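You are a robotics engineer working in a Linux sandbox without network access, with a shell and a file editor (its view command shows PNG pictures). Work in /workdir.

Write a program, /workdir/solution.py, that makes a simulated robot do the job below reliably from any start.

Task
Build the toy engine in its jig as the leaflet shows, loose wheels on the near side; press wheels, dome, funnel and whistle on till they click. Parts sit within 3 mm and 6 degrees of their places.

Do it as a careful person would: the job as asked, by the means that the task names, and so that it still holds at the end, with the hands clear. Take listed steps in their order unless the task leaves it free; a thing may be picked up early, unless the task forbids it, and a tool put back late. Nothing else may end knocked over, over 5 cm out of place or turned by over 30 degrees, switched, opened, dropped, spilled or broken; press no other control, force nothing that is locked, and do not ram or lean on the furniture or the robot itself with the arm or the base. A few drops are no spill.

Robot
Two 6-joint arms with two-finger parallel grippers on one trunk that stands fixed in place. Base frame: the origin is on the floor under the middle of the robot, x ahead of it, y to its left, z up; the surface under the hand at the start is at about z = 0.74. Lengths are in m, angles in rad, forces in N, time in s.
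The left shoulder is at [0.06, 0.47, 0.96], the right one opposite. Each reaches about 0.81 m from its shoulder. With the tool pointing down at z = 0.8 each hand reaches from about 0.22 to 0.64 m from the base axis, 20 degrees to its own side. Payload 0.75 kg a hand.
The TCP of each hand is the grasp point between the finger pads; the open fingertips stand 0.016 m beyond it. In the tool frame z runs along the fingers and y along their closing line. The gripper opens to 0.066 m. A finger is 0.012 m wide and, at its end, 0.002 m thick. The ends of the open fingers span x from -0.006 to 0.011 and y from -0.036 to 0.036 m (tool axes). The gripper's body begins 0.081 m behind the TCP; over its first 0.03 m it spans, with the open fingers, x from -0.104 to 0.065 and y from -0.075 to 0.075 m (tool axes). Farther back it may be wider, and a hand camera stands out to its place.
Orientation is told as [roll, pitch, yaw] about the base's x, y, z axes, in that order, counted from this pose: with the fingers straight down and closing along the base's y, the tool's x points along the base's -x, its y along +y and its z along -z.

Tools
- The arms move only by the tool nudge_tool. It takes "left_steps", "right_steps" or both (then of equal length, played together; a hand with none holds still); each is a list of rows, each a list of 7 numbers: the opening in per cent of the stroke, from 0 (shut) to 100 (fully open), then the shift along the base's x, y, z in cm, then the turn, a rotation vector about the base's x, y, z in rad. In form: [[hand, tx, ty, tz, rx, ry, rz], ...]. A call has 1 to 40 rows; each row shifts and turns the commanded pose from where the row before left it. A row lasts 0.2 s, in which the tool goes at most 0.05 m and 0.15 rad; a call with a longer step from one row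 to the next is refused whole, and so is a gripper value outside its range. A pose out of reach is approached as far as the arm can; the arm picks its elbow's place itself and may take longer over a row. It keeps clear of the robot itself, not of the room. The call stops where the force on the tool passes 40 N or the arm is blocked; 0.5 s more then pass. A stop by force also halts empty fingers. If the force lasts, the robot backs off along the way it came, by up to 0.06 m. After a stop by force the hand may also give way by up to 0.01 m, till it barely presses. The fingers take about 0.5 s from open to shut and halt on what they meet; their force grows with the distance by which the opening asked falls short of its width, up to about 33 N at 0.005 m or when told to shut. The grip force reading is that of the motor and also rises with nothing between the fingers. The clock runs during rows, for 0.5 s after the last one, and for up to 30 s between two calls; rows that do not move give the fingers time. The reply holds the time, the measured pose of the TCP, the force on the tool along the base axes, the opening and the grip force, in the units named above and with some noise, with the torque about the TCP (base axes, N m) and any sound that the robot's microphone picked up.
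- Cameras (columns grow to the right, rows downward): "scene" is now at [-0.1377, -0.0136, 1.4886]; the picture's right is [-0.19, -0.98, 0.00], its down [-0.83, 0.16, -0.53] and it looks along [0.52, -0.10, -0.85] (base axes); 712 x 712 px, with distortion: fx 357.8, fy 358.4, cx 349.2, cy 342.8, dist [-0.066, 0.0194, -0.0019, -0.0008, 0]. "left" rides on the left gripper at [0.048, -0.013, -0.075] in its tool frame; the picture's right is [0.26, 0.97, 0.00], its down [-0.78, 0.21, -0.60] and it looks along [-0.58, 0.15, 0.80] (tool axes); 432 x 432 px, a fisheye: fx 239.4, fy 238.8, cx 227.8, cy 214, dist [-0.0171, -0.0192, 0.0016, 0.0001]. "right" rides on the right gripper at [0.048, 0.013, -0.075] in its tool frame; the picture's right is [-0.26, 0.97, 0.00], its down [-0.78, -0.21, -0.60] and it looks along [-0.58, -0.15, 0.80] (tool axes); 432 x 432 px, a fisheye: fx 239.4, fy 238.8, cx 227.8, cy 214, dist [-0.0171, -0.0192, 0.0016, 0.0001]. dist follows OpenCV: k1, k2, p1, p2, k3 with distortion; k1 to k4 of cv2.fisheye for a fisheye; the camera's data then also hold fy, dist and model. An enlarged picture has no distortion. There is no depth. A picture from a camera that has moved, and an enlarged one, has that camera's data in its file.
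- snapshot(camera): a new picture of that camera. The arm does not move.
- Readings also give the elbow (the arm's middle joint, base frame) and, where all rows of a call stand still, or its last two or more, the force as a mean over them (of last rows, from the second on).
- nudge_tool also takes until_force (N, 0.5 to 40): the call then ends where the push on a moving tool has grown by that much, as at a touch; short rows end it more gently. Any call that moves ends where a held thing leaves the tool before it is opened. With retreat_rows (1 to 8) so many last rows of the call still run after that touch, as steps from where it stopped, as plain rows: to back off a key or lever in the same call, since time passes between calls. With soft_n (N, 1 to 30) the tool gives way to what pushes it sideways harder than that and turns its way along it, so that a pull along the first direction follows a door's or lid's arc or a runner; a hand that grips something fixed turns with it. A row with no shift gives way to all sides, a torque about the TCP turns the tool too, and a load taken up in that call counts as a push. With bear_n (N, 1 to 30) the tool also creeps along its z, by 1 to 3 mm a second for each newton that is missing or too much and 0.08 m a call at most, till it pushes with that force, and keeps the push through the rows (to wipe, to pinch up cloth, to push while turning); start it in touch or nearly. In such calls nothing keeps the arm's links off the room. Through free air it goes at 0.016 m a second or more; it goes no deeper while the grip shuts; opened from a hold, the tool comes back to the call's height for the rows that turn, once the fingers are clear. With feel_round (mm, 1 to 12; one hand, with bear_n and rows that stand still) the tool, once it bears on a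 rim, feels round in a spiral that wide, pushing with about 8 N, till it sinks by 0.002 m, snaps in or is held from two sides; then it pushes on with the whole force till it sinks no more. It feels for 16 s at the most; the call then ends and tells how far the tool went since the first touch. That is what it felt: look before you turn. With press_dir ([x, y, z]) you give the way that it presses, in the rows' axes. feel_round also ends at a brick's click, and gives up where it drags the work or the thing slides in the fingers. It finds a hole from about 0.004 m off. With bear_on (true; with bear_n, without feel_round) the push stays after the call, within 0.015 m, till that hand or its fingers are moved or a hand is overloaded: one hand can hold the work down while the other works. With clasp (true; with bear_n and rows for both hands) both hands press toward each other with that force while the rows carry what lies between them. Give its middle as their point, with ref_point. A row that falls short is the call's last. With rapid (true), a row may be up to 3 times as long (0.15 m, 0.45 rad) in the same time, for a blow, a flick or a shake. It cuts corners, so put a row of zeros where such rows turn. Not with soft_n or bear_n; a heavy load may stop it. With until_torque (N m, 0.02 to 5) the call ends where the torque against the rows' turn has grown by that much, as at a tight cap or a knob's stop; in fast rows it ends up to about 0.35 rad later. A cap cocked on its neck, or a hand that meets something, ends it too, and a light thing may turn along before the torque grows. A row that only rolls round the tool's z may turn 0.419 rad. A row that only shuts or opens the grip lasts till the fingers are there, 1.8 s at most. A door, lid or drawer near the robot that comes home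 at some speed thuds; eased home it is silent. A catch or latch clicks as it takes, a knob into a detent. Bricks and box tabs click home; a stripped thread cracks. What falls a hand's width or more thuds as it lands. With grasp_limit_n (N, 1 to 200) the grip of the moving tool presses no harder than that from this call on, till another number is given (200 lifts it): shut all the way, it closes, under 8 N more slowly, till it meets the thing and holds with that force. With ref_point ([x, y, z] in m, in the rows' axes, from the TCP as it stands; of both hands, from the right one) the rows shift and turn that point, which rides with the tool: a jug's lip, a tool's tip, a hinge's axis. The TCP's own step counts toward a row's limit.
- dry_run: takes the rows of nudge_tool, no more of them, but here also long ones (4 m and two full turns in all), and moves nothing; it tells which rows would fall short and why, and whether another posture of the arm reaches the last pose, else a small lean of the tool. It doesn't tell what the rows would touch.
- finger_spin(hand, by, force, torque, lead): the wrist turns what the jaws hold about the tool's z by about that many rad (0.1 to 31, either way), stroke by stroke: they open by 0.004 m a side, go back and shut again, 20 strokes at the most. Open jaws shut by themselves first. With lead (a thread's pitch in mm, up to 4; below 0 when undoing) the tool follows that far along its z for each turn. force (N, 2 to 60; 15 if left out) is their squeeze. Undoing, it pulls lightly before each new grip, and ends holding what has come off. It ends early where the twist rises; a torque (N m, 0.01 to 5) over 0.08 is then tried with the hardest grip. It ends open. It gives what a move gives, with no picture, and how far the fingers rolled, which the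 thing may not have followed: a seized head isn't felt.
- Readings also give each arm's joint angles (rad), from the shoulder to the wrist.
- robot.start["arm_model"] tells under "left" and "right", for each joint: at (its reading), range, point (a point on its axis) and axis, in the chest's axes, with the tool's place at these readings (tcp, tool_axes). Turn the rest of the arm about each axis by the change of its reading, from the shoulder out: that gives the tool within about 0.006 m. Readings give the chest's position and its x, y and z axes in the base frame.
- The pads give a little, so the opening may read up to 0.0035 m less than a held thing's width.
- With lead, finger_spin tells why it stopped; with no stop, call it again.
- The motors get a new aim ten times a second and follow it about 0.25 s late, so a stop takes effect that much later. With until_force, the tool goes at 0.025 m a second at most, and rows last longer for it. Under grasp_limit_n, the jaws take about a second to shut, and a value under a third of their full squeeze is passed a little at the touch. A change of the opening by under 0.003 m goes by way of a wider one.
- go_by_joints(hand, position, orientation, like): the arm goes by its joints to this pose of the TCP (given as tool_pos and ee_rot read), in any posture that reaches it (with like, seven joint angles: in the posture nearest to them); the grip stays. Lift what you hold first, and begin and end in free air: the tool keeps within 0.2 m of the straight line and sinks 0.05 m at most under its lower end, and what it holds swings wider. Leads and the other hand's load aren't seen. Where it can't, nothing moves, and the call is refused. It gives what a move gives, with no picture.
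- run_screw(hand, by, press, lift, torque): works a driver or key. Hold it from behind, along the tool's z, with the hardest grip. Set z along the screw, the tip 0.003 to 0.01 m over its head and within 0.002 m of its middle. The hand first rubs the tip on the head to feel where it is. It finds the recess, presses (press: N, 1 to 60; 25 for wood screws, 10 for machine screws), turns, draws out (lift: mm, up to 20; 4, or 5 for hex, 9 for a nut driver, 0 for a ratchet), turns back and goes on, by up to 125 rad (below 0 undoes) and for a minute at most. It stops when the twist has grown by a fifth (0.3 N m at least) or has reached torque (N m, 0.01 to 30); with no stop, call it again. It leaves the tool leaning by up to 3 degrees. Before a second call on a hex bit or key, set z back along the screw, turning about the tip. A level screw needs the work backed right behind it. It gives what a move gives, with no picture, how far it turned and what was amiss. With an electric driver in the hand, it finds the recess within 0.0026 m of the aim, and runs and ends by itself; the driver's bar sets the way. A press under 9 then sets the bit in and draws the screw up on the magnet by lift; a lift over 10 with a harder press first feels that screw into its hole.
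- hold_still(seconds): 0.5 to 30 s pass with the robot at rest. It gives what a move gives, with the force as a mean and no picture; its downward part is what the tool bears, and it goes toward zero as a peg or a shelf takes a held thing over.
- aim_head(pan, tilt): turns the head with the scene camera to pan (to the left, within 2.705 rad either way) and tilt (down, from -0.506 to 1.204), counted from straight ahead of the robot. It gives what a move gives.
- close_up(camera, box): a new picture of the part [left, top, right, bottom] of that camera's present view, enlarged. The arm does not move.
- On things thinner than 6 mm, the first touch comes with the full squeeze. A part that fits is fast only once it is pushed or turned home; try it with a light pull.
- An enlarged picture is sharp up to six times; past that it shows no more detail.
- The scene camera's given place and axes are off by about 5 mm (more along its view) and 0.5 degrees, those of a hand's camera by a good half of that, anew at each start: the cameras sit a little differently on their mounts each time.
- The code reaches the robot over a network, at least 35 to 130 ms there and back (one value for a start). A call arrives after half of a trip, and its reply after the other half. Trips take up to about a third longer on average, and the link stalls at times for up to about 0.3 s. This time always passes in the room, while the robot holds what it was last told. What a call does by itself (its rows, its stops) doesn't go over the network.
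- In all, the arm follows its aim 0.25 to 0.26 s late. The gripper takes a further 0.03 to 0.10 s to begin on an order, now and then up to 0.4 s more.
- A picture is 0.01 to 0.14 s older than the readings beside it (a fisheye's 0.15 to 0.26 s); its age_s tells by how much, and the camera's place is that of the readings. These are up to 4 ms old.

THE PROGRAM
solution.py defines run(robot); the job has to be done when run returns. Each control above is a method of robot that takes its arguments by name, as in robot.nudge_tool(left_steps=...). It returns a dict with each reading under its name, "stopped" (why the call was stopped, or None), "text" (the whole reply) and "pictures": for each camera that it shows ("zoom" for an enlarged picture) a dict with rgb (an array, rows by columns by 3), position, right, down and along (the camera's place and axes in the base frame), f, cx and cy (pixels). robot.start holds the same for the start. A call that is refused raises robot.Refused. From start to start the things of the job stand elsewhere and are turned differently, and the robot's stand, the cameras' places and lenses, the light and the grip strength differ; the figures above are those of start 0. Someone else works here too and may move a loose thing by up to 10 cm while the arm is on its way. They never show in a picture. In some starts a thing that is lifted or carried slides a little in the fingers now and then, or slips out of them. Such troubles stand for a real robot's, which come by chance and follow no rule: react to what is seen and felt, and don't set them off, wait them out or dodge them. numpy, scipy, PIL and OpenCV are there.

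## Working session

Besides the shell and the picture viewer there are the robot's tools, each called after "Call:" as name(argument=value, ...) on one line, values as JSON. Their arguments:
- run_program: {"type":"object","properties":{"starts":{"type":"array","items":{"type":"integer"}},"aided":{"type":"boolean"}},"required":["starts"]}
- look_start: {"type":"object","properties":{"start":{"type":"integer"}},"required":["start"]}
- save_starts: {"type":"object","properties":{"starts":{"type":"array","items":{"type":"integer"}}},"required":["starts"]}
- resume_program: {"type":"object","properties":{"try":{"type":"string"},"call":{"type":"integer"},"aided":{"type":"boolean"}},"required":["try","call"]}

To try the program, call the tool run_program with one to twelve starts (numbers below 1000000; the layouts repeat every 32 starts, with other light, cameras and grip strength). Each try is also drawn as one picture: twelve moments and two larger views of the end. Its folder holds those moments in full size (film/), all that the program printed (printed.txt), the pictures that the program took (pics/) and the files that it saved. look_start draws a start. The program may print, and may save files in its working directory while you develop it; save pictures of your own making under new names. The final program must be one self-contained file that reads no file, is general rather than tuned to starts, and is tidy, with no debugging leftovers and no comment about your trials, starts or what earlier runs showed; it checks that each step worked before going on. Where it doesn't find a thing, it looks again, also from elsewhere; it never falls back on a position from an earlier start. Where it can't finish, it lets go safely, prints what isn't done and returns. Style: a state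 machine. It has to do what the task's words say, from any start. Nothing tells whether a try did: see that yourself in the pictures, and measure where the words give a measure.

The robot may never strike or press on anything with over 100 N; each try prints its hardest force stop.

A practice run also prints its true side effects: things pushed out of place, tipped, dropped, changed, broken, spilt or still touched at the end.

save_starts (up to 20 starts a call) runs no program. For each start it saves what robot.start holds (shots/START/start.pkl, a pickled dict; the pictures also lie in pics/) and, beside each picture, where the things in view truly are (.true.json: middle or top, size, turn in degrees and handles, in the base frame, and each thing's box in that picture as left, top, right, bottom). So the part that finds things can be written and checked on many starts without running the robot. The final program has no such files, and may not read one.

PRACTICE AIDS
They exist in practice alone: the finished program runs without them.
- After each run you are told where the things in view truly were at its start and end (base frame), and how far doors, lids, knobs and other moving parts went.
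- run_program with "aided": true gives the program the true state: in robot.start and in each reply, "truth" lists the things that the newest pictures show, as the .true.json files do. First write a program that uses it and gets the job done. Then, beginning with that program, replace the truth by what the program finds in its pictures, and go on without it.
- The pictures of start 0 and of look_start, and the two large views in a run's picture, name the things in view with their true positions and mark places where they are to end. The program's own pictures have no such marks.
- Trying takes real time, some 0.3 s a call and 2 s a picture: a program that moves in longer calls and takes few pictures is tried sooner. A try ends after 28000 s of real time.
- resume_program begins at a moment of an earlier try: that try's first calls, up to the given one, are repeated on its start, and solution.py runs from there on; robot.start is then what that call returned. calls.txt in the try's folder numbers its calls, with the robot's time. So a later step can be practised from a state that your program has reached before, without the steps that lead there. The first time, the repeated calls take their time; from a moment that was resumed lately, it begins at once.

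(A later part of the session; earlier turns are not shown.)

```bash
cd /workdir; sed -n 420,470p src/i_hands.py; cat src/j_job.py; cat src/h_eyes.py
```

```text
        view = self.eyes.hand_view(arm)
        self.eyes.sight_engine(arm, view)
        wheel.pose = world.jig @ shifted(wheel.step.place, -X * 2 * MM)
        if not self.eyes.locate(view, wheel, spread_of((2 * MM, 0.4 * MM, 0.4 * MM), 0), 0.5):
            raise Trouble(f"{wheel.step} does not show")
        hub = apply(inv(world.jig) @ wheel.pose, Z * WHEEL.height)[0]
        target = shifted(choice.tool, self.along(X * (hub + 0.0357)))
        arm.settle(shifted(target, outward * 3 * MM), tolerance(0.5, 1, 1, 0.01), tip)
        arm.settle(shifted(target, outward * 0.5 * MM), tolerance(0.4, 0.8, 0.5, 0.01), tip)
        clicked = self.squeeze(arm, tip, outward)
        arm.relax()
        arm.set_gap(FULL_GAP)
        self.withdraw()
        wheel.home = axle.home = clicked or self.link.clicked()
        if wheel.home:
            wheel.pose = world.jig @ wheel.step.place

    def squeeze(self, arm, tip, outward):
        """Bears on the tread, dragging the fingertip so that the wheelset does not tip, and closes. Tells whether it has clicked."""
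        def stray():
            return (apply(inv(self.world.jig) @ arm.tool, tip * (1, arm.gap / FULL_GAP, 1))[0] - 23.5 * MM) / MM

        self.link.clicked()
        for bearing in (2.5, 5, 8, 12, 16):
            arm.bear(-outward * bearing - self.along(X) * np.clip(min(0.6 * bearing, 4.5) + 1.5 * stray(), 0, 9), tip)
        opening = arm.gap - 7.5 * MM
        for grip, bearing, push in ((12, 16, 0), (12, 21, 2), (16, 21, 2)):
            if not -3 < stray() < 4:
                break
            arm.set_gap(opening, grip)
            if self.link.clicked():
                return True
            arm.bear(-outward * bearing + self.along(X) * push, tip)
            if self.link.clicked():
                return True
        return False

    def inspect(self, thing):
        """Checks, with the hand that has just let go, that a part is on the engine, and whether it is right down."""
        view, level = self.eyes.hand_view(self.out), thing.middle[2]
        self.eyes.sight_engine(self.out, view, without=thing)
        if not (thing.home or self.eyes.sight_seated(view, thing)):
            raise Trouble(f"{thing.step} does not show in its place")
        if thing.kind not in (AXLE, WHEEL, *CAPS):
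            thing.home = thing.middle[2] < level + 2.5 * MM
        if thing.home:
            thing.pose = self.world.jig @ thing.step.place


# ----------------------------------------------------------------------------- the job

SETBACKS_A_STEP = 8


class Job:
    """The state machine: each state does one thing, checks it, and returns the next state."""

    def __init__(self, robot):
        self.link, self.world = Link(robot), World()
        calibration = Calibration(np.array([0.48, 0, TABLE + 0.04]))
        self.arms = [Arm(self.link, hand, calibration) for hand in HANDS]
        self.eyes = Eyes(self.link, self.world)
        self.hands = Hands(self.link, self.eyes, self.arms, self.world)
        self.plan, self.unsure, self.setbacks = None, False, Counter()

    def run(self, state):
        while state:
            try:
                state = state()
            except Trouble as trouble:
                print(f"Setback: {trouble}.")
                self.setbacks[self.world.next_step] += 1
                state = self.recover if self.setbacks[self.world.next_step] <= SETBACKS_A_STEP else self.give_up

    def start(self):
        """Clears the view and finds the jig, turning the head if need be, and then the parts."""
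        for arm in self.arms:
            arm.swing(arm.reach(PARKING[arm.hand]))
        for pan in (None, 0.0, 0.3, -0.3):
            if pan is not None:
                self.link.call("aim_head", pan=pan, tilt=1.0)
            if self.eyes.find_jig():
                self.eyes.survey(fallen=False)
                return self.calibrate
        self.world.jig = None
        raise Trouble("the jig is not to be seen")

    def calibrate(self):
        for arm in self.arms[::-1]:
            if arm not in self.hands.calibrated:
                self.hands.calibrate(arm)
        self.hands.sweep(fallen=False)
        return self.choose

    def choose(self):
        world, step = self.world, self.world.next_step
        if len(self.hands.calibrated) < len(self.arms):
            return self.calibrate
        if any(thing.astray for thing in world.things):
            return self.push_back
        if self.unsure:
            return self.survey
        if world.unsecured() and not any(map(world.lacks, STEPS[:6])):
            return self.press
        if step is None:
            return self.finish
        self.plan = (step is STEPS[0] or step.kind is PLATE) and plan_ahead(world, self.arms) or plan_step(world, self.arms, step)
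        if not self.plan:
            return self.doubt
        return self.verify if self.plan.raked else self.pick

    def doubt(self):
        """There is no plan: the parts that are needed, and those by the jig, may not lie as they seemed to."""
        world, step = self.world, self.world.next_step
        beside = in_the_way(world, [], [Body(APRON, world.jig)])
        for thing in world.loose_things():
            if (thing.kind is step.kind or thing in beside) and not self.hands.examine(thing):
                world.forget(thing)
        raise Trouble(f"there is no way to fit {step}")

    def verify(self):
        """Has a close look at a part before it is pushed about."""
        thing, before = self.plan.raked, self.plan.raked.middle
        if not self.hands.examine(thing):
            self.world.forget(thing)
            raise Trouble(f"the {thing.kind.name} is not where it was")
        return self.choose if norm(thing.middle - before) > 4 * MM else self.pick

    def pick(self):
        if not self.hands.grasp(self.plan.thing, self.plan.pick):
            return self.choose
        self.hands.withdraw()
        return self.fit if self.plan.step else self.rake if self.plan.raked else self.set_down

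    def set_down(self):
        self.hands.set_down(self.plan.put)
        return self.choose

    def rake(self):
        self.hands.rake(self.plan)
        return self.survey

    def fit(self):
        (self.hands.thread if self.plan.step.kind is WHEEL else self.hands.fit)(self.plan.step, self.plan.put)
        return self.inspect

    def inspect(self):
        self.hands.inspect(self.plan.thing)
        return self.choose

    def push_back(self):
        self.hands.push_flush(first(thing for thing in self.world.things if thing.astray))
        return self.choose

    def press(self):
        """Presses home a part that has not clicked or is not right down."""
        thing = self.world.unsecured()[0]
        thing.presses += 1
        if thing.kind is WHEEL:
            self.hands.push_flush(self.world.in_line(AXLE, thing.step))
            self.hands.pinch(thing)
        else:
            self.hands.push_down(thing)
        if not thing.home and thing.presses > 1:
            raise Trouble(f"{thing.step} does not go home")
        return self.choose

    def survey(self):
        """Checks the parts on the engine that may have come off, and then those on the table."""
        world = self.world
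        for thing in world.unsecured():
            if thing.kind is AXLE and world.in_line(WHEEL, thing.step):
                continue
            if not self.hands.examine(thing):
                world.things.remove(thing)
            thing.astray |= thing.kind is AXLE and abs(thing.pose[2, 2]) > 0.18
        self.hands.park()
        self.eyes.survey(fallen=True)
        self.hands.sweep(fallen=True)
        if (step := world.next_step) and step.kind in world.missing():
            if self.hands.examine(dropped_in := Thing(step.kind, world.jig @ step.place, step)):
                world.things.append(dropped_in)
        self.unsure = False
        return self.choose

    def recover(self):
        """Backs the hand out, and puts down what it still holds."""
        if self.world.jig is None:
            return self.start
        self.unsure = True
        self.hands.unload()
        return self.choose

    def finish(self):
        self.hands.park()
        view = self.eyes.engine_view()
        unseen = [str(thing.step) for thing in self.world.things
                  if thing.kind in (WHEEL, *CAPS) and not (self.eyes.sight_seated(view, thing) or self.hands.examine(thing))]
        self.hands.park()
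        print("The engine is built." if not unseen else f"All is fitted, but the last pictures do not confirm {', '.join(unseen)}.")

    def give_up(self):
        """Lets go safely and tells what is not done."""
        for action in (self.hands.unload, self.hands.unload, self.hands.park) if self.world.jig is not None else ():
            with contextlib.suppress(Trouble):
                action()
        print("Not done:", ", ".join(str(step) for step in STEPS if self.world.lacks(step) or not self.world.part_of(step).home))


def run(robot):
    job = Job(robot)
    job.run(job.start)
# ----------------------------------------------------------------------------- seeing

class Bore:
    """A wheel seen so closely that it hides everything but what shows through its hole."""

    colour, margin = "wood", 0.0

    def __init__(self, place):
        self.pose = place

    def hides(self, eye, points, skin=0):
        eye, points = apply(inv(self.pose), eye), apply(inv(self.pose), points)
        crossings = [eye + (points - eye) * ((depth - eye[2]) / (points - eye)[:, 2:]).clip(0, 1) for depth in (0.7 * MM, 11.3 * MM)]
        return np.linalg.norm(np.array(crossings)[..., :2], axis=-1).max(0) > 4.15 * MM


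class Eyes:
    """Keeps the world up to date with the head camera and the hands' cameras."""

    def __init__(self, link, world):
        self.link, self.world, self.mats = link, world, {hand: [] for hand in HANDS}

    def head_view(self):
        view = View(self.link.call("snapshot", camera="scene")["pictures"]["scene"])
        view.balance(self.world.mat_points())
        return view

    def enlarged(self, camera, whole, point, radius):
        """A camera's enlarged view of a ball about a point."""
        half = np.clip(whole.focal[0] * radius / norm(point - whole.eye), 36, whole.size.min() / 2)
        u, v = whole.project(point).clip(half, whole.size - half)
        box = [int(u - half), int(v - half), int(u + half), int(v + half)]
        view = View(self.link.call("close_up", camera=camera, box=box)["pictures"]["zoom"])
        view.pose, view.mat, view.fingers = whole.pose @ inv(whole.given) @ view.pose, whole.mat, whole.fingers
        if camera == "scene":
            view.balance(self.world.mat_points(), whole.mat)
        return view

    def find_jig(self):
        """Finds the jig where the head looks, and the leaflet behind it. Tells whether the jig was there."""
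        world, ahead = self.world, 0.7 * self.link.readings["head pan, tilt"][0]
        world.jig = pose((0.48, ahead, TABLE))
        whole = self.head_view()
        for offset in (0, 0.08, -0.08, 0.18, -0.18):
            world.jig = pose((0.48, ahead + offset, TABLE))
            world.jig = Match([whole], world.engine(), [], world.jig[:3, 3], spread_of((0.05, 0.05, 0), (0, 0, 0.03))).motion @ world.jig
            close = self.enlarged("scene", whole, world.jig[:3, 3] + Z * 0.05, 0.19)
            match = Match([close], world.engine(), [], world.jig[:3, 3], spread_of((0.005, 0.005, 0), (0, 0, 0.02)))
            if match.score > 0.6:
                world.jig = match.motion @ world.jig
                break
        else:
            return False
        guesses = [shifted(world.jig, np.array([x, y, 0])) for x in (0.2, 0.3) for y in (-0.07, 0.07)]
        matches = [(Match([whole], [Body(LEAFLET, guess, "white")], world.engine(), guess[:3, 3],
                          spread_of((0.04, 0.04, 0), (0, 0, 0.15))), guess) for guess in guesses]
        match, guess = max(matches, key=lambda pair: pair[0].score)
        world.leaflet = match.motion @ guess
        return True

    def survey(self, fallen):
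        """Checks each loose part with the head camera, and looks for those that are not where they were."""
        world, whole, jig = self.world, self.head_view(), self.world.jig[:3, 3]
        views = [self.enlarged("scene", whole, np.array([x, jig[1] + y, TABLE]), radius)
                 for x, radius in ((0.63, 0.25), (0.36, 0.26)) for y in (0, 0.38, -0.38)]
        ground = Ground(views, jig[:2] - (0.245, 0.62), jig[:2] + (0.37, 0.62), world.fixtures() + world.engine())
        unseen = [thing for thing in world.loose_things() if ground.hidden(thing)]
        gone = [thing for thing in world.loose_things() if thing not in unseen and not ground.confirms(thing, world.bodies(thing))]
        world.things = [thing for thing in world.things if thing not in gone + unseen]
        ground.cover(world.loose())
        for thing in ground.find(world.missing(), world.bodies(), fallen, world.believes):
            thing.relays = max([other.relays for other in gone if other.kind is thing.kind], default=0)
            if not any(other.kind is thing.kind and norm(other.middle - thing.middle) < 0.025 for other in unseen):
                world.things.append(thing)
        for thing in unseen:
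            if thing.kind in world.missing() and all(norm(thing.middle - other.middle) > 0.02 for other in world.things):
                world.things.append(thing)

    def engine_view(self):
        """The head camera's enlarged view of the engine, laid onto the jig."""
        world = self.world
        view = self.enlarged("scene", self.head_view(), world.jig[:3, 3] + Z * 0.07, 0.15)
        match = Match([view], world.engine()[:1], world.engine()[1:] + world.loose(), world.jig[:3, 3] + Z * 0.04, spread_of(4 * MM, 0.008))
        if match.score > 0.5:
            view.pose = inv(match.motion) @ view.pose
        return view

    def hand_view(self, arm):
        self.link.call("hold_still", seconds=0.5)
        arm.read()
        view = View(self.link.call("snapshot", camera=arm.hand)["pictures"][arm.hand])
        view.ride(arm)
        if len(self.mats[arm.hand]) < 7:
            view.balance(self.world.mat_points())
            self.mats[arm.hand].append(view.mat)
        view.balance(self.world.mat_points(), np.median(self.mats[arm.hand], 0))
        return view

    def sight_engine(self, arm, view, without=None):
        """Matches the engine and learns from it. Gives the motion from where it is believed to be to where it is seen."""
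        doubt = 2 * arm.calibration.camera_doubt(arm.hand, arm.q) + np.diag(np.repeat([0.8 * MM, 0.003], 3) ** 2)
        match = Match([view], self.world.engine(without), view.fingers + self.world.loose() + (without.bodies if without else []),
                      view.eye, np.linalg.cholesky(doubt))
        if match.score < 0.55 or match.count < 40:
            return None
        seen = inv(match.motion) @ view.pose
        arm.calibration.add_sighting(arm.hand, arm.q, seen, match.covariance)
        view.ride(arm)
        return view.pose @ inv(seen)

    @staticmethod
    def sight_fingers(arm, view):
        """Learns the camera's mount from how it sees the fingers."""
        view.pose = arm.calibration.mount(arm.hand)
        match = Match([view], finger_bodies(np.eye(4), arm.gap), [], view.eye, spread_of(3 * MM, 0.005))
        if match.score > 0.6:
            arm.calibration.add_mount(arm.hand, inv(match.motion) @ view.pose, match.covariance)

    def locate(self, view, thing, spread, least=0.62, farthest=np.inf):
        """Matches a part where it is believed to be. Tells whether it shows there."""
        match = Match([view], thing.bodies, view.fingers + self.world.bodies(thing), thing.middle, spread)
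        if match.score < least or match.count < 12 or np.abs(match.amounts).max() > farthest:
            return False
        thing.pose = match.motion @ thing.pose
        return True

    def sight_seated(self, view, thing):
        """Matches a part on the engine, in its place or short of it. Tells whether it shows."""
        if thing.kind is AXLE:
            return self.sight_axle(view, thing, 0.55)
        place, entry = self.world.jig @ thing.step.place, self.world.jig[:3, :3] @ thing.step.entry
        spreads = ([((2, 0.6, 0.8), 0), ((3, 1, 1.5), (0, 0.1, 0.06))] if thing.kind is WHEEL
                   else [((1.3, 0.8, 1.5), 0), ((1.3, 0.8, 7), 0)])
        seen = any(self.locate(view, thing, spread_of(np.array(shift) * MM, turn), 0.6, farthest=5) for shift, turn in spreads)
        thing.pose = shifted(place, entry * (entry @ (thing.middle - apply(place, thing.kind.middle))))
        return seen

    def confirm(self, arm, whole, thing):
        """Whether a hand's view from above shows a part about where it is believed to be."""
        self.sight_engine(arm, whole, without=thing)
        view = self.enlarged(arm.hand, whole, thing.middle, 0.03 + np.ptp(thing.kind.corners, axis=0).max() / 2)
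        if not thing.step:
            return self.locate_loose(arm, view, thing, 4 * MM, 0.05)
        return self.sight_axle(view, thing, 0.6, rough=True) if thing.kind is AXLE else self.sight_seated(view, thing)

    def locate_loose(self, arm, view, thing, shift, turn):
        height = np.sqrt(arm.calibration.camera_doubt(arm.hand, arm.q)[2, 2] + (0.5 * MM) ** 2)
        return self.locate(view, thing, thing.doubt(shift, height, turn))

    def search(self, view, point, radius, kinds, fallen, without=None):
        """The parts of some kinds that a hand's view shows about a point, beside those that are known."""
        known = view.fingers + self.world.bodies(without)
        return Ground([view], point[:2] - radius, point[:2] + radius, known).find(kinds, known, fallen, self.world.believes)

    def sight_held(self, view, load, doubt=1.0):
        """Matches the part in the fingers, as it was taken or as it has slid since. Tells how well it shows."""
        tool, kind = load.arm.tool, load.thing.kind
        place = tool @ inv(load.taken)

        def match(slide, swing, tilt):
            spread = np.kron(np.eye(2), tool[:3, :3]) @ spread_of((slide, 0.4 * MM, slide), (tilt, swing, tilt))
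            if kind is AXLE:
                spread[:3] -= 0.9 * np.outer(place[:3, 2], place[:3, 2]) @ spread[:3]
            return Match([view], kind.bodies(place), view.fingers + self.world.bodies(load.thing),
                         apply(tool, (PAD_MIDDLE, 0, FINGERTIP - 3 * MM)), spread, plain=kind is AXLE)

        sure, best = 0.55 if kind is AXLE else 0.78, match(*np.array([0.5 * MM, 0.008, 0.005]) * doubt)
        if best.score < 0.85:
            slid = max((match(*sizes) for sizes in ((1.5 * MM, 0.03, 0.015), (5 * MM, 0.2, 0.02))), key=lambda option: option.score)
            if slid.score > max(sure, best.score + 0.15):
                best, load.taken = slid, inv(slid.motion @ place) @ tool
        if best.score > sure:
            load.hold = inv(best.motion @ place) @ tool
        return best.score

    def sight_axle(self, view, axle, least, rough=False):
        """Matches an axle in its slot, where it tips over the chassis' far edge: its shaft, or roughly by its wheel. Tells whether it shows."""
        motions = np.array([[0.6 * MM, 0, 0, 0, 0, 0], [0.7 * MM, 0, 0, 0, 0.045, 0], [0, 0.4 * MM, 0, 0, 0, 0],
                            [0, 0, 0, 0, 0, 0.01], [0, 0, 0.2 * MM, 0, 0, 0]]).T * (2.5 if rough else 1)
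        match = Match([view], axle.bodies if rough else axle.bodies[1:], view.fingers + self.world.bodies(axle),
                      apply(self.world.jig, (0.02, axle.step.y, 0.028)), np.kron(np.eye(2), self.world.jig[:3, :3]) @ motions, plain=not rough)
        if match.score > least:
            axle.pose = match.motion @ axle.pose
        return match.score > least

    def sight_through_wheel(self, load, axle, doubts):
        """Matches the held wheel's hole and the axle's end that shows in it. Tells of each whether it was there."""
        def sight_hole():
            hole = Match([view], [Body(WHEEL_FACE, load.place, "red")], [], load.place[:3, 3], spread_of(0.6 * MM, 0), plain=True)
            if hole.score > 0.5:
                load.hold = inv(hole.motion @ load.place) @ load.arm.tool
            return hole.score > 0.5

        whole = self.hand_view(load.arm)
        view = self.enlarged(load.arm.hand, whole, apply(load.place, WHEEL.middle), 0.013)
        held = sight_hole() or (self.sight_held(whole, load) > 0.8) | sight_hole()
        x, y, depth = apply(inv(load.place) @ axle.pose, Z * AXLE.height)
        place = shifted(axle.pose, load.place[:3, :3] @ (-x, -y, 0) * (depth > 0))
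        end = Match([view], AXLE.bodies(place)[1:], [Bore(load.place)], apply(place, Z * AXLE.height),
                    np.kron(np.eye(2), self.world.jig[:3, :3]) @ spread_of(np.array(doubts) * MM, 0), plain=True)
        if held and end.score > 0.4:
            axle.pose = end.motion @ place
        return held, held and end.score > 0.4
```

```bash
cd /workdir; cat src/f_world.py; cat dev/dbg.py
```

```text
# ----------------------------------------------------------------------------- the table

class Thing:
    """One part, where it is believed to be.

    On the engine it has the step that put it there, and it is home once it has clicked or is known to be right down.
    An axle is astray once it has been pushed back in its slot."""

    def __init__(self, kind, place, step=None):
        self.kind, self.pose, self.step, self.relays, self.presses = kind, place, step, 0, 0
        self.home = self.astray = False

    @property
    def bodies(self):
        return self.kind.bodies(self.pose)

    @property
    def middle(self):
        return apply(self.pose, self.kind.middle)

    @property
    def upright(self):
        return (abs(self.pose[2, 2]) if self.kind.flips else self.pose[2, 2]) > 0.95

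    @property
    def propped(self):
        """Whether it lies as it only can when it leans on something."""
        ups = (self.pose @ self.kind.symmetries)[:, 2, :3]
        return max((ups @ rest[2, :3]).max() for rest in self.kind.rests) < (0.99 if self.kind.round else 0.998)

    def doubt(self, shift, height, turn):
        """Its likely motions on the table; one that leans may also tilt."""
        tilt = turn * self.propped
        return spread_of((shift, shift, max(height, 0.01 * tilt)), (tilt, tilt, 0 if self.kind.round and self.upright and not tilt else turn))


class World:
    """The jig, the leaflet and the parts that have been found. Ghosts are finds that a closer look has not borne out."""

    def __init__(self):
        self.jig, self.leaflet, self.things, self.ghosts = None, None, [], []

    def fixtures(self):
        leaflet = [] if self.leaflet is None else [Body(LEAFLET, self.leaflet, "white")]
        return [Body(STAND, np.eye(4), "black")] + leaflet

    def engine(self, without=None):
        return [Body(JIG, self.jig, "wood")] + [body for thing in self.things if thing.step and thing is not without
                                                for body in thing.bodies]

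    def engine_before(self, step):
        """The engine as it will stand when a step's turn has come."""
        return [Body(JIG, self.jig, "wood")] + [body for done in STEPS[:STEPS.index(step)] for body in done.kind.bodies(self.jig @ done.place)]

    def part_of(self, step):
        return next((thing for thing in self.things if thing.step is step), None)

    def in_line(self, kind, step):
        """The part of a kind that is on the engine in line with a step's place."""
        return first(thing for thing in self.things if thing.kind is kind and thing.step and thing.step.y == step.y)

    @property
    def next_step(self):
        return next(filter(self.lacks, STEPS), None)

    def lacks(self, step):
        return self.part_of(step) is None

    def loose_things(self):
        return [thing for thing in self.things if not thing.step]

    def unsecured(self):
        """The parts on the engine that are not home yet, axles last."""
        return sorted((thing for thing in self.things if thing.step and not thing.home), key=lambda thing: (thing.kind is AXLE, abs(thing.step.y)))

    def loose(self, without=None):
        return [body for thing in self.loose_things() if thing is not without for body in thing.bodies]

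    def bodies(self, without=None):
        return self.fixtures() + self.engine(without) + self.loose(without)

    def missing(self):
        """The kinds of the parts that have not been found, one entry a part."""
        return list((Counter(step.kind for step in STEPS) - Counter(thing.kind for thing in self.things)).elements())

    def forget(self, thing):
        self.things.remove(thing)
        self.ghosts.append(thing)

    def believes(self, thing):
        """Whether a find is within the arms' reach, and not where the like of it has proved false twice."""
        return (min(norm((thing.middle - shoulder)[:2]) for shoulder in SHOULDERS.values()) < 0.775
                and sum(ghost.kind is thing.kind and norm(ghost.middle - thing.middle) < 0.015 for ghost in self.ghosts) < 2)

    def mat_points(self):
        return self.jig[:3, 3] + np.mgrid[-0.2:0.2:0.008, -0.55:0.55:0.008, 0:1].reshape(3, -1).T


class Ground:
    """Views from one eye, laid flat on a stretch of the table, in which parts are found by their colours."""

    STEP = 1.5 * MM

    def __init__(self, views, low, high, known):
        self.views, self.eye, self.low = views, views[0].eye, np.asarray(low, float)
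        rows, columns = np.mgrid[low[0]:high[0]:self.STEP, low[1]:high[1]:self.STEP]
        grid = np.stack([rows, columns, np.full(rows.shape, TABLE)], -1)
        self.open = np.zeros(rows.shape, np.uint8)
        self.chances = {colour: np.zeros(rows.shape, np.float32) for colour in COLOURS[1:]}
        for view in views:
            pixels = view.project(grid)
            fresh = view.shows(pixels, 2) & (self.open == 0)
            self.open[fresh] = 1
            for colour, chance in self.chances.items():
                chance[fresh] = sample(view.chance(colour), pixels[fresh])
        self.guesses = {}
        self.cover(known)

    def cells(self, points):
        """The column and row on which the eye sees each point."""
        drop = np.maximum(self.eye[2] - points[:, 2:], 0.01)
        return ((self.eye + (points - self.eye) * (self.eye[2] - TABLE) / drop)[:, :2] - self.low)[:, ::-1] / self.STEP

    def paint(self, canvas, body, value, origin=(0, 0)):
        for corners in body.shape.corners:
            outline = cv2.convexHull(((self.cells(apply(body.pose, corners)) - origin) * 8).round().astype(np.int32))
            cv2.fillConvexPoly(canvas, outline, value, shift=3)

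    def cover(self, bodies):
        """Leaves out what these bodies hide."""
        hidden = np.zeros_like(self.open)
        for body in bodies:
            self.paint(hidden, body, 1)
        self.open &= 1 - cv2.dilate(hidden, np.ones((3, 3), np.uint8))

    def hidden(self, thing):
        """Whether most of a part would not show."""
        mask = np.zeros_like(self.open)
        for body in thing.bodies:
            self.paint(mask, body, 1)
        return (mask & self.open).sum() <= 0.5 * mask.sum()

    def patches(self, colour):
        mask = cv2.morphologyEx((self.chances[colour] > 0.5) * self.open, cv2.MORPH_OPEN, np.ones((3, 3), np.uint8))
        return [tuple(stats) for stats in cv2.connectedComponentsWithStats(mask)[2][1:] if 35 < stats[4] < 30000]

    def fit(self, kind, place, patch):
        """Slides the part's silhouette over a patch. Gives the area explained, its share of the whole, and the pose."""
        cells = self.cells(apply(place, kind.corners))
        origin = np.floor(cells.min(0)) - 4
        labels = np.zeros((np.ceil(cells.max(0)) + 5 - origin).astype(int)[::-1], np.uint8)
        for label, body in enumerate(kind.bodies(place), 1):
            self.paint(labels, body, label, origin)
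        around = cv2.dilate(labels, np.ones((7, 7), np.uint8)).astype(bool) & (labels == 0)
        margin = np.maximum(np.array(labels.shape[::-1]) - patch[2:4], 0) + 5
        corner, size = np.array(patch[:2]) - margin, np.array(patch[2:4]) + 2 * margin

        def window(image):
            return cv2.warpAffine(image, np.c_[np.eye(2), -corner], tuple(map(int, size)), flags=cv2.INTER_NEAREST)

        def slide(image, template):
            return cv2.matchTemplate(image, template.astype(np.float32), cv2.TM_CCORR)

        seen = window(self.open).astype(np.float32)
        gain = -slide(seen * window(self.chances[kind.colour]), around)
        for label, (_, colour) in enumerate(kind.pieces, 1):
            gain += slide(seen * (1.7 * window(self.chances[colour]) - 0.7), labels == label)
        _, best, _, at = cv2.minMaxLoc(gain)
        share = best / max(slide(seen, labels > 0)[at[::-1]], 0.5 * np.count_nonzero(labels))
        nearer = 1 - kind.height / 2 / (self.eye[2] - TABLE)
        return best, share, shifted(place, np.r_[(corner + at - origin)[::-1] * self.STEP * nearer, 0])

    def guess(self, kind, patch, fallen):
        """The best fit to a patch for each way that the part can lie, the best first; standing is likelier."""
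        if (kind, patch, fallen) not in self.guesses:
            centre = np.r_[self.low + (np.array(patch[:2]) + np.array(patch[2:4]) / 2)[::-1] * self.STEP, TABLE]
            centre[:2] += (self.eye - centre)[:2] * kind.height / 2 / (self.eye[2] - TABLE)
            count = 6 if kind is CAB else 30 if kind is PLATE else 12
            upright, fits = [0] if kind.round else np.arange(count) * 2 * np.pi / kind.turns / count, []
            for k, lie in enumerate(kind.lies if fallen else kind.lies[:1]):
                places = [pose(centre, rot(Z * yaw)) @ lie for yaw in (np.arange(24) * np.pi / 12 if k else upright)]
                area, share, place = self.fit(kind, max((self.fit(kind, place, patch) for place in places), key=lambda fit: fit[0])[2], patch)
                fits.append((area * (0.9 if k else 1), share, place))
            self.guesses[kind, patch, fallen] = sorted(fits, key=lambda fit: -fit[0])
        return self.guesses[kind, patch, fallen]

    def match(self, thing, hiders):
        views = [view for view in self.views if view.shows(view.project(thing.middle), -20)]
        return Match(views or self.views, thing.bodies, hiders, thing.middle, thing.doubt(3 * MM, 0, 0.1))

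    def confirms(self, thing, hiders):
        """Whether a part still lies where it was."""
        match = self.match(thing, hiders)
        return match.score > 0.62 and np.abs(match.amounts).max() < 2.5

    def find(self, kinds, hiders, fallen, believes):
        """The parts of these kinds that show, best explained first, each confirmed by its edges."""
        kinds, found, refused = list(kinds), [], set()
        while True:
            guesses = [(*self.guess(kind, patch, fallen)[0][:2], kind, patch) for kind in dict.fromkeys(kinds)
                       for patch in self.patches(kind.colour) if (kind, patch) not in refused]
            guesses = [guess for guess in guesses if guess[1] > 0.3]
            if not guesses:
                return found
            most, _, kind, patch = max(guesses, key=lambda guess: guess[0] * guess[1])
            things = [Thing(kind, place) for area, _, place in self.guess(kind, patch, fallen) if area > 0.6 * most]
            matches = [(self.match(thing, hiders + [body for other in found for body in other.bodies]), thing) for thing in things]
            match, thing = max(matches, key=lambda pair: pair[0].score + 0.06 * pair[1].upright - 0.06 * pair[1].propped)
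            if match.score < 0.62 or not believes(thing):
                refused.add((kind, patch))
                continue
            thing.pose = match.motion @ thing.pose
            found.append(thing)
            kinds.remove(kind)
            self.cover(thing.bodies)



import pickle,time,sys,traceback,os,io
from PIL import Image
np.set_printoptions(precision=2,suppress=True,linewidth=200)
_out=open('o.txt','w'); _n=[0]; _J=[None]; _calls=[0]; _t0=time.time()
def P(*a): print('%4.0f'%(_J[0].link.readings.get('clock',0) if _J[0] else 0),*a,file=_out,flush=True)
def mm(v): return np.round(np.asarray(v)*1e3,1)
_vi=View.__init__
def _view(self,p): _vi(self,p); self.rgb=np.asarray(p['rgb']); self.picture=p; _n[0]+=1; self.number=_n[0]
View.__init__=_view
_mi=Match.__init__; _last=[None]; _all=[]
def _match(self,views,bodies,hiders,pivot,spread,plain=False):
    _mi(self,views,bodies,hiders,pivot,spread,plain); v=views[0]; _last[0]=self; _all.append(self.score)
    if v.fingers or bodies[0].colour!='white' and len(views)==1 and spread.shape[1] in (3,5) and abs(spread[2]).max()>0:
        o=Outline(v,bodies,hiders,self.motion); v.drawn=getattr(v,'drawn',[])+[(v.project(apply(self.motion,o.points)),o.rim,self.score)]
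        s=648/v.rgb.shape[1]; im=cv2.resize(v.rgb,None,fx=s,fy=s,interpolation=cv2.INTER_CUBIC)
        for k,(uv,rim,sc) in enumerate(v.drawn[-4:]):
            col=[(0,255,0),(255,0,255),(0,255,255),(255,255,0)][k%4]
            for u,w in uv: cv2.circle(im,(int(((u+.5)*s-.5)*16),int(((w+.5)*s-.5)*16)),11,col,-1,cv2.LINE_AA,4)
            cv2.putText(im,'%.2f'%sc,(5,60+20*k),0,.6,col,2)
        Image.fromarray(im).save('v%03d.jpg'%v.number,quality=85)
Match.__init__=_match
def wrapm(cls,name,after):
    f=getattr(cls,name)
    def g(self,*a,**k):
        pre=after.__defaults__[0](self,*a,**k) if after.__defaults__ else None
        r=f(self,*a,**k); after(self,r,a,k,*([pre] if after.__defaults__ else [])); return r
    setattr(cls,name,g)
def sc(): m=_last[0]; return 'v%d %.2f/%d'%(m.views[0].number,m.score,m.count)
wrapm(Eyes,'sight_engine',lambda s,r,a,k: P('  engine',sc(),'none' if r is None else mm(apply(r,s.world.jig[:3,3]+Z*.07)-s.world.jig[:3,3]-Z*.07)))
wrapm(Eyes,'locate',lambda s,r,a,k,pre=lambda s,v,t,*a,**k:t.pose: P('  locate',a[1].kind.name,sc(),bool(r),mm(difference(a[1].pose,pre))))
wrapm(Eyes,'sight_held',lambda s,r,a,k,pre=lambda s,v,l,*a,**k:(l.taken,len(_all)): P('  held v%d'%a[0].number,' '.join('%.2f'%m for m in _all[pre[1]:]),'n',_last[0].count,'%.2f'%r,'SLID' if a[1].taken is not pre[0] else '',mm(difference(inv(a[1].hold),inv(pre[0]))),'gap',mm(a[1].arm.gap)))
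wrapm(Eyes,'sight_axle',lambda s,r,a,k: P('  axle',sc(),bool(r),'tip',mm(apply(inv(s.world.jig)@a[1].pose,Z*.066)),'tilt %.1f'%np.degrees(np.arcsin(a[1].pose[2,2]))))
wrapm(Eyes,'sight_through_wheel',lambda s,r,a,k: P('  bore',sc(),'hole %.2f'%_all[-2],bool(r[0]),bool(r[1]),'tip in wheel',mm(apply(inv(a[0].place)@a[1].pose,Z*.066)),'in jig',mm(apply(inv(s.world.jig)@a[1].pose,Z*.066))))
wrapm(Eyes,'search',lambda s,r,a,k: P('  search v%d'%a[0].number,[(t.kind.name,mm(t.middle).round()) for t in r]))
wrapm(Eyes,'survey',lambda s,r,a,k: (P('  survey missing',[x.name for x in s.world.missing()],'fallen',[(t.kind.name,mm(t.middle).round()) for t in s.world.loose_things() if not t.upright]),
   os.path.exists('world.pkl') or pickle.dump((s.world.jig,s.world.leaflet,[(t.kind.name,t.pose) for t in s.world.things]),open('world.pkl','wb'))))
wrapm(Arm,'advance',lambda s,r,a,k,pre=lambda *a,**k:_calls[0]: _calls[0]>pre and P('  adv',r,'n',_calls[0]-pre,'end',mm(a[3]),'miss',mm(s.miss(a[0],a[1])),'lag',mm(s.tool[:3,3]-s.calibration.tool(s.hand,s.goal)[:3,3])))
wrapm(Arm,'settle',lambda s,r,a,k,pre=lambda *a,**k:_calls[0]: P('  settle n',_calls[0]-pre,mm(s.miss(a[0],a[2]))))
wrapm(Arm,'bear',lambda s,r,a,k,pre=lambda s,f,p:apply(s.tool,p): norm(a[0])>0 and P('  bear',a[0],'moved',mm(apply(s.tool,a[1])-pre),'F',s.link.readings[s.hand+'_force']))
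wrapm(Arm,'set_gap',lambda s,r,a,k: P('  gap',mm(a[0]),'->',mm(s.gap)))
_lc=Link.call
def _call(self,control,**a):
    try: r=_lc(self,control,**a)
    finally: _calls[0]+=1
    if KEEP:
        rec=dict(r,pictures={c:dict(p,rgb=cv2.imencode('.png',np.asarray(p['rgb']))[1]) for c,p in (r.get('pictures') or {}).items()}); rec.pop('arm_model',0)
        with open('replies.pkl','ab') as f: pickle.dump((_calls[0],control,rec),f)
    extra=[l for l in r['text'].splitlines() if not l.startswith(('clock','left_','right_','chest','head','left joints allow','right joints allow'))]
    if control not in ('snapshot','close_up') and extra: P('  #%d'%_calls[0],control,' | '.join(extra)[:260])
    return r
Link.call=_call
_shared={}
def _refs():
    d={('kind',k.name):k for k in {s.kind for s in STEPS}}; d.update({('step',i):s for i,s in enumerate(STEPS)}); return d
class _Pk(pickle.Pickler):
    def persistent_id(s,o):
        if o is s.robot: return 'robot'
        if isinstance(o,Kind): return ('kind',o.name)
        if isinstance(o,Step): return ('step',STEPS.index(o))
        if isinstance(o,type) and globals().get(o.__name__) is o and o.__module__==Job.__module__: return ('class',o.__name__)
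def save(job,state):
    keep={k:job.link.readings.pop(k) for k in ('pictures','truth','arm_model') if k in job.link.readings}
    with open('s%04d.pkl'%_calls[0],'wb') as f: p=_Pk(f); p.robot=job.link.robot; p.dump((job,state,_calls[0],_n[0]))
    job.link.readings.update(keep)
def restore(robot,path):
    u=type('U',(pickle.Unpickler,),dict(persistent_load=lambda s,k: robot if k=='robot' else globals()[k[1]] if k[0]=='class' else _refs()[tuple(k)]))(open(path,'rb'))
    job,state,_calls[0],_n[0]=u.load(); job.link.readings.update(robot.start); _J[0]=job; return job,state
def lean(c): return round(np.degrees(np.arccos(-c.tool[2,2])))
def true(job,name='',near=None):
    t=job.link.readings.get('truth',[]); t=t.get('things',[]) if isinstance(t,dict) else t
    return [(x['name'][-8:],x['centre'],x.get('tilt'),x.get('yaw')) for x in t if name in x['name'] and (near is None or norm(np.array(x['centre'])-near)<.05)]
_base=[0]; STOP=[lambda job,name:False]; HALT=[False]
class Halt(Exception): pass
def _state(name):
    f=getattr(Job,name)
    def g(self):
        _J[0]=self
        if name in ('choose','fit','press','recover','pick'): save(self,name)
        if STOP[0](self,name) or HALT[0] and name=='recover' and sum(self.setbacks.values())>=_base[0]+HALT[0]: raise Halt()
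        P(name.upper(),'call',_calls[0],'real %.0f'%(time.time()-_t0)) if name!='choose' else 0
        t=time.time()
        try: r=f(self)
        except Trouble as e: P('TROUBLE',e); raise
        if name=='choose' and r==self.pick:
            p=self.plan; P(f'PLAN s{_calls[0]} [{self.world.next_step}] {p.thing.kind.name} at {mm(p.thing.middle[:2]).round()} {p.pick.arm.hand} lean {lean(p.pick)}>{lean(p.put)} w {mm(p.pick.grasp.width)} cost {p.pick.cost:.1f}+{p.put.cost:.1f}','FIT' if p.step else 'RAKE' if p.raked else f'to {mm(p.put.place[:2,3]).round()}','%.0fs'%(time.time()-t))
        return r
    setattr(Job,name,g)
for _s in [k for k,v in vars(Job).items() if callable(v) and v.__code__.co_argcount==1 and k not in('unpressed','unfinished')]: _state(_s)
RESUME=[None]
def run(robot):
    try:
        if RESUME[0]: job,state=restore(robot,RESUME[0]); state=getattr(job,state); _base[0]=sum(job.setbacks.values())
        else: job=Job(robot); state=job.start
        job.run(state)
    except Halt: P('HALT')
    except Exception: P(traceback.format_exc()); print('CRASH')
    P('END calls',_calls[0],'views',_n[0],'real %.0f'%(time.time()-_t0),'cpu %.0f'%time.process_time())
TRACE=[False]
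def _tr(s,r,a,k):
    if TRACE[0] and k:
        J=inv(_J[0].world.jig); t=s.tool; g=s.calibration.tool(s.hand,s.goal); am=s.calibration.tool(s.hand,s.aim+sag_and_friction(s.hand,s.goal)[0])
        print('      f%d'%_calls[0],'pads',mm(apply(J@t,PADS)),'lag',mm(apply(t,PADS)-apply(g,PADS)),'dq',mm(s.q-s.goal).round(),'sides',s.sides.astype(int),'F',s.link.readings[s.hand+'_force'],'gap',mm(s.gap),file=_out,flush=True)
wrapm(Arm,'follow',_tr)
wrapm(Hands,'poke',lambda s,r,a,k: P('  poke',a[0].step,s.out.hand,round(np.degrees(np.arccos(-s.out.tool[2,2]))),None if r is None else mm(r)))
wrapm(Hands,'examine',lambda s,r,a,k: P('  examine',a[0].step or a[0].kind.name,bool(r)))
wrapm(Hands,'squeeze',lambda s,r,a,k: P('  squeeze',r))
```

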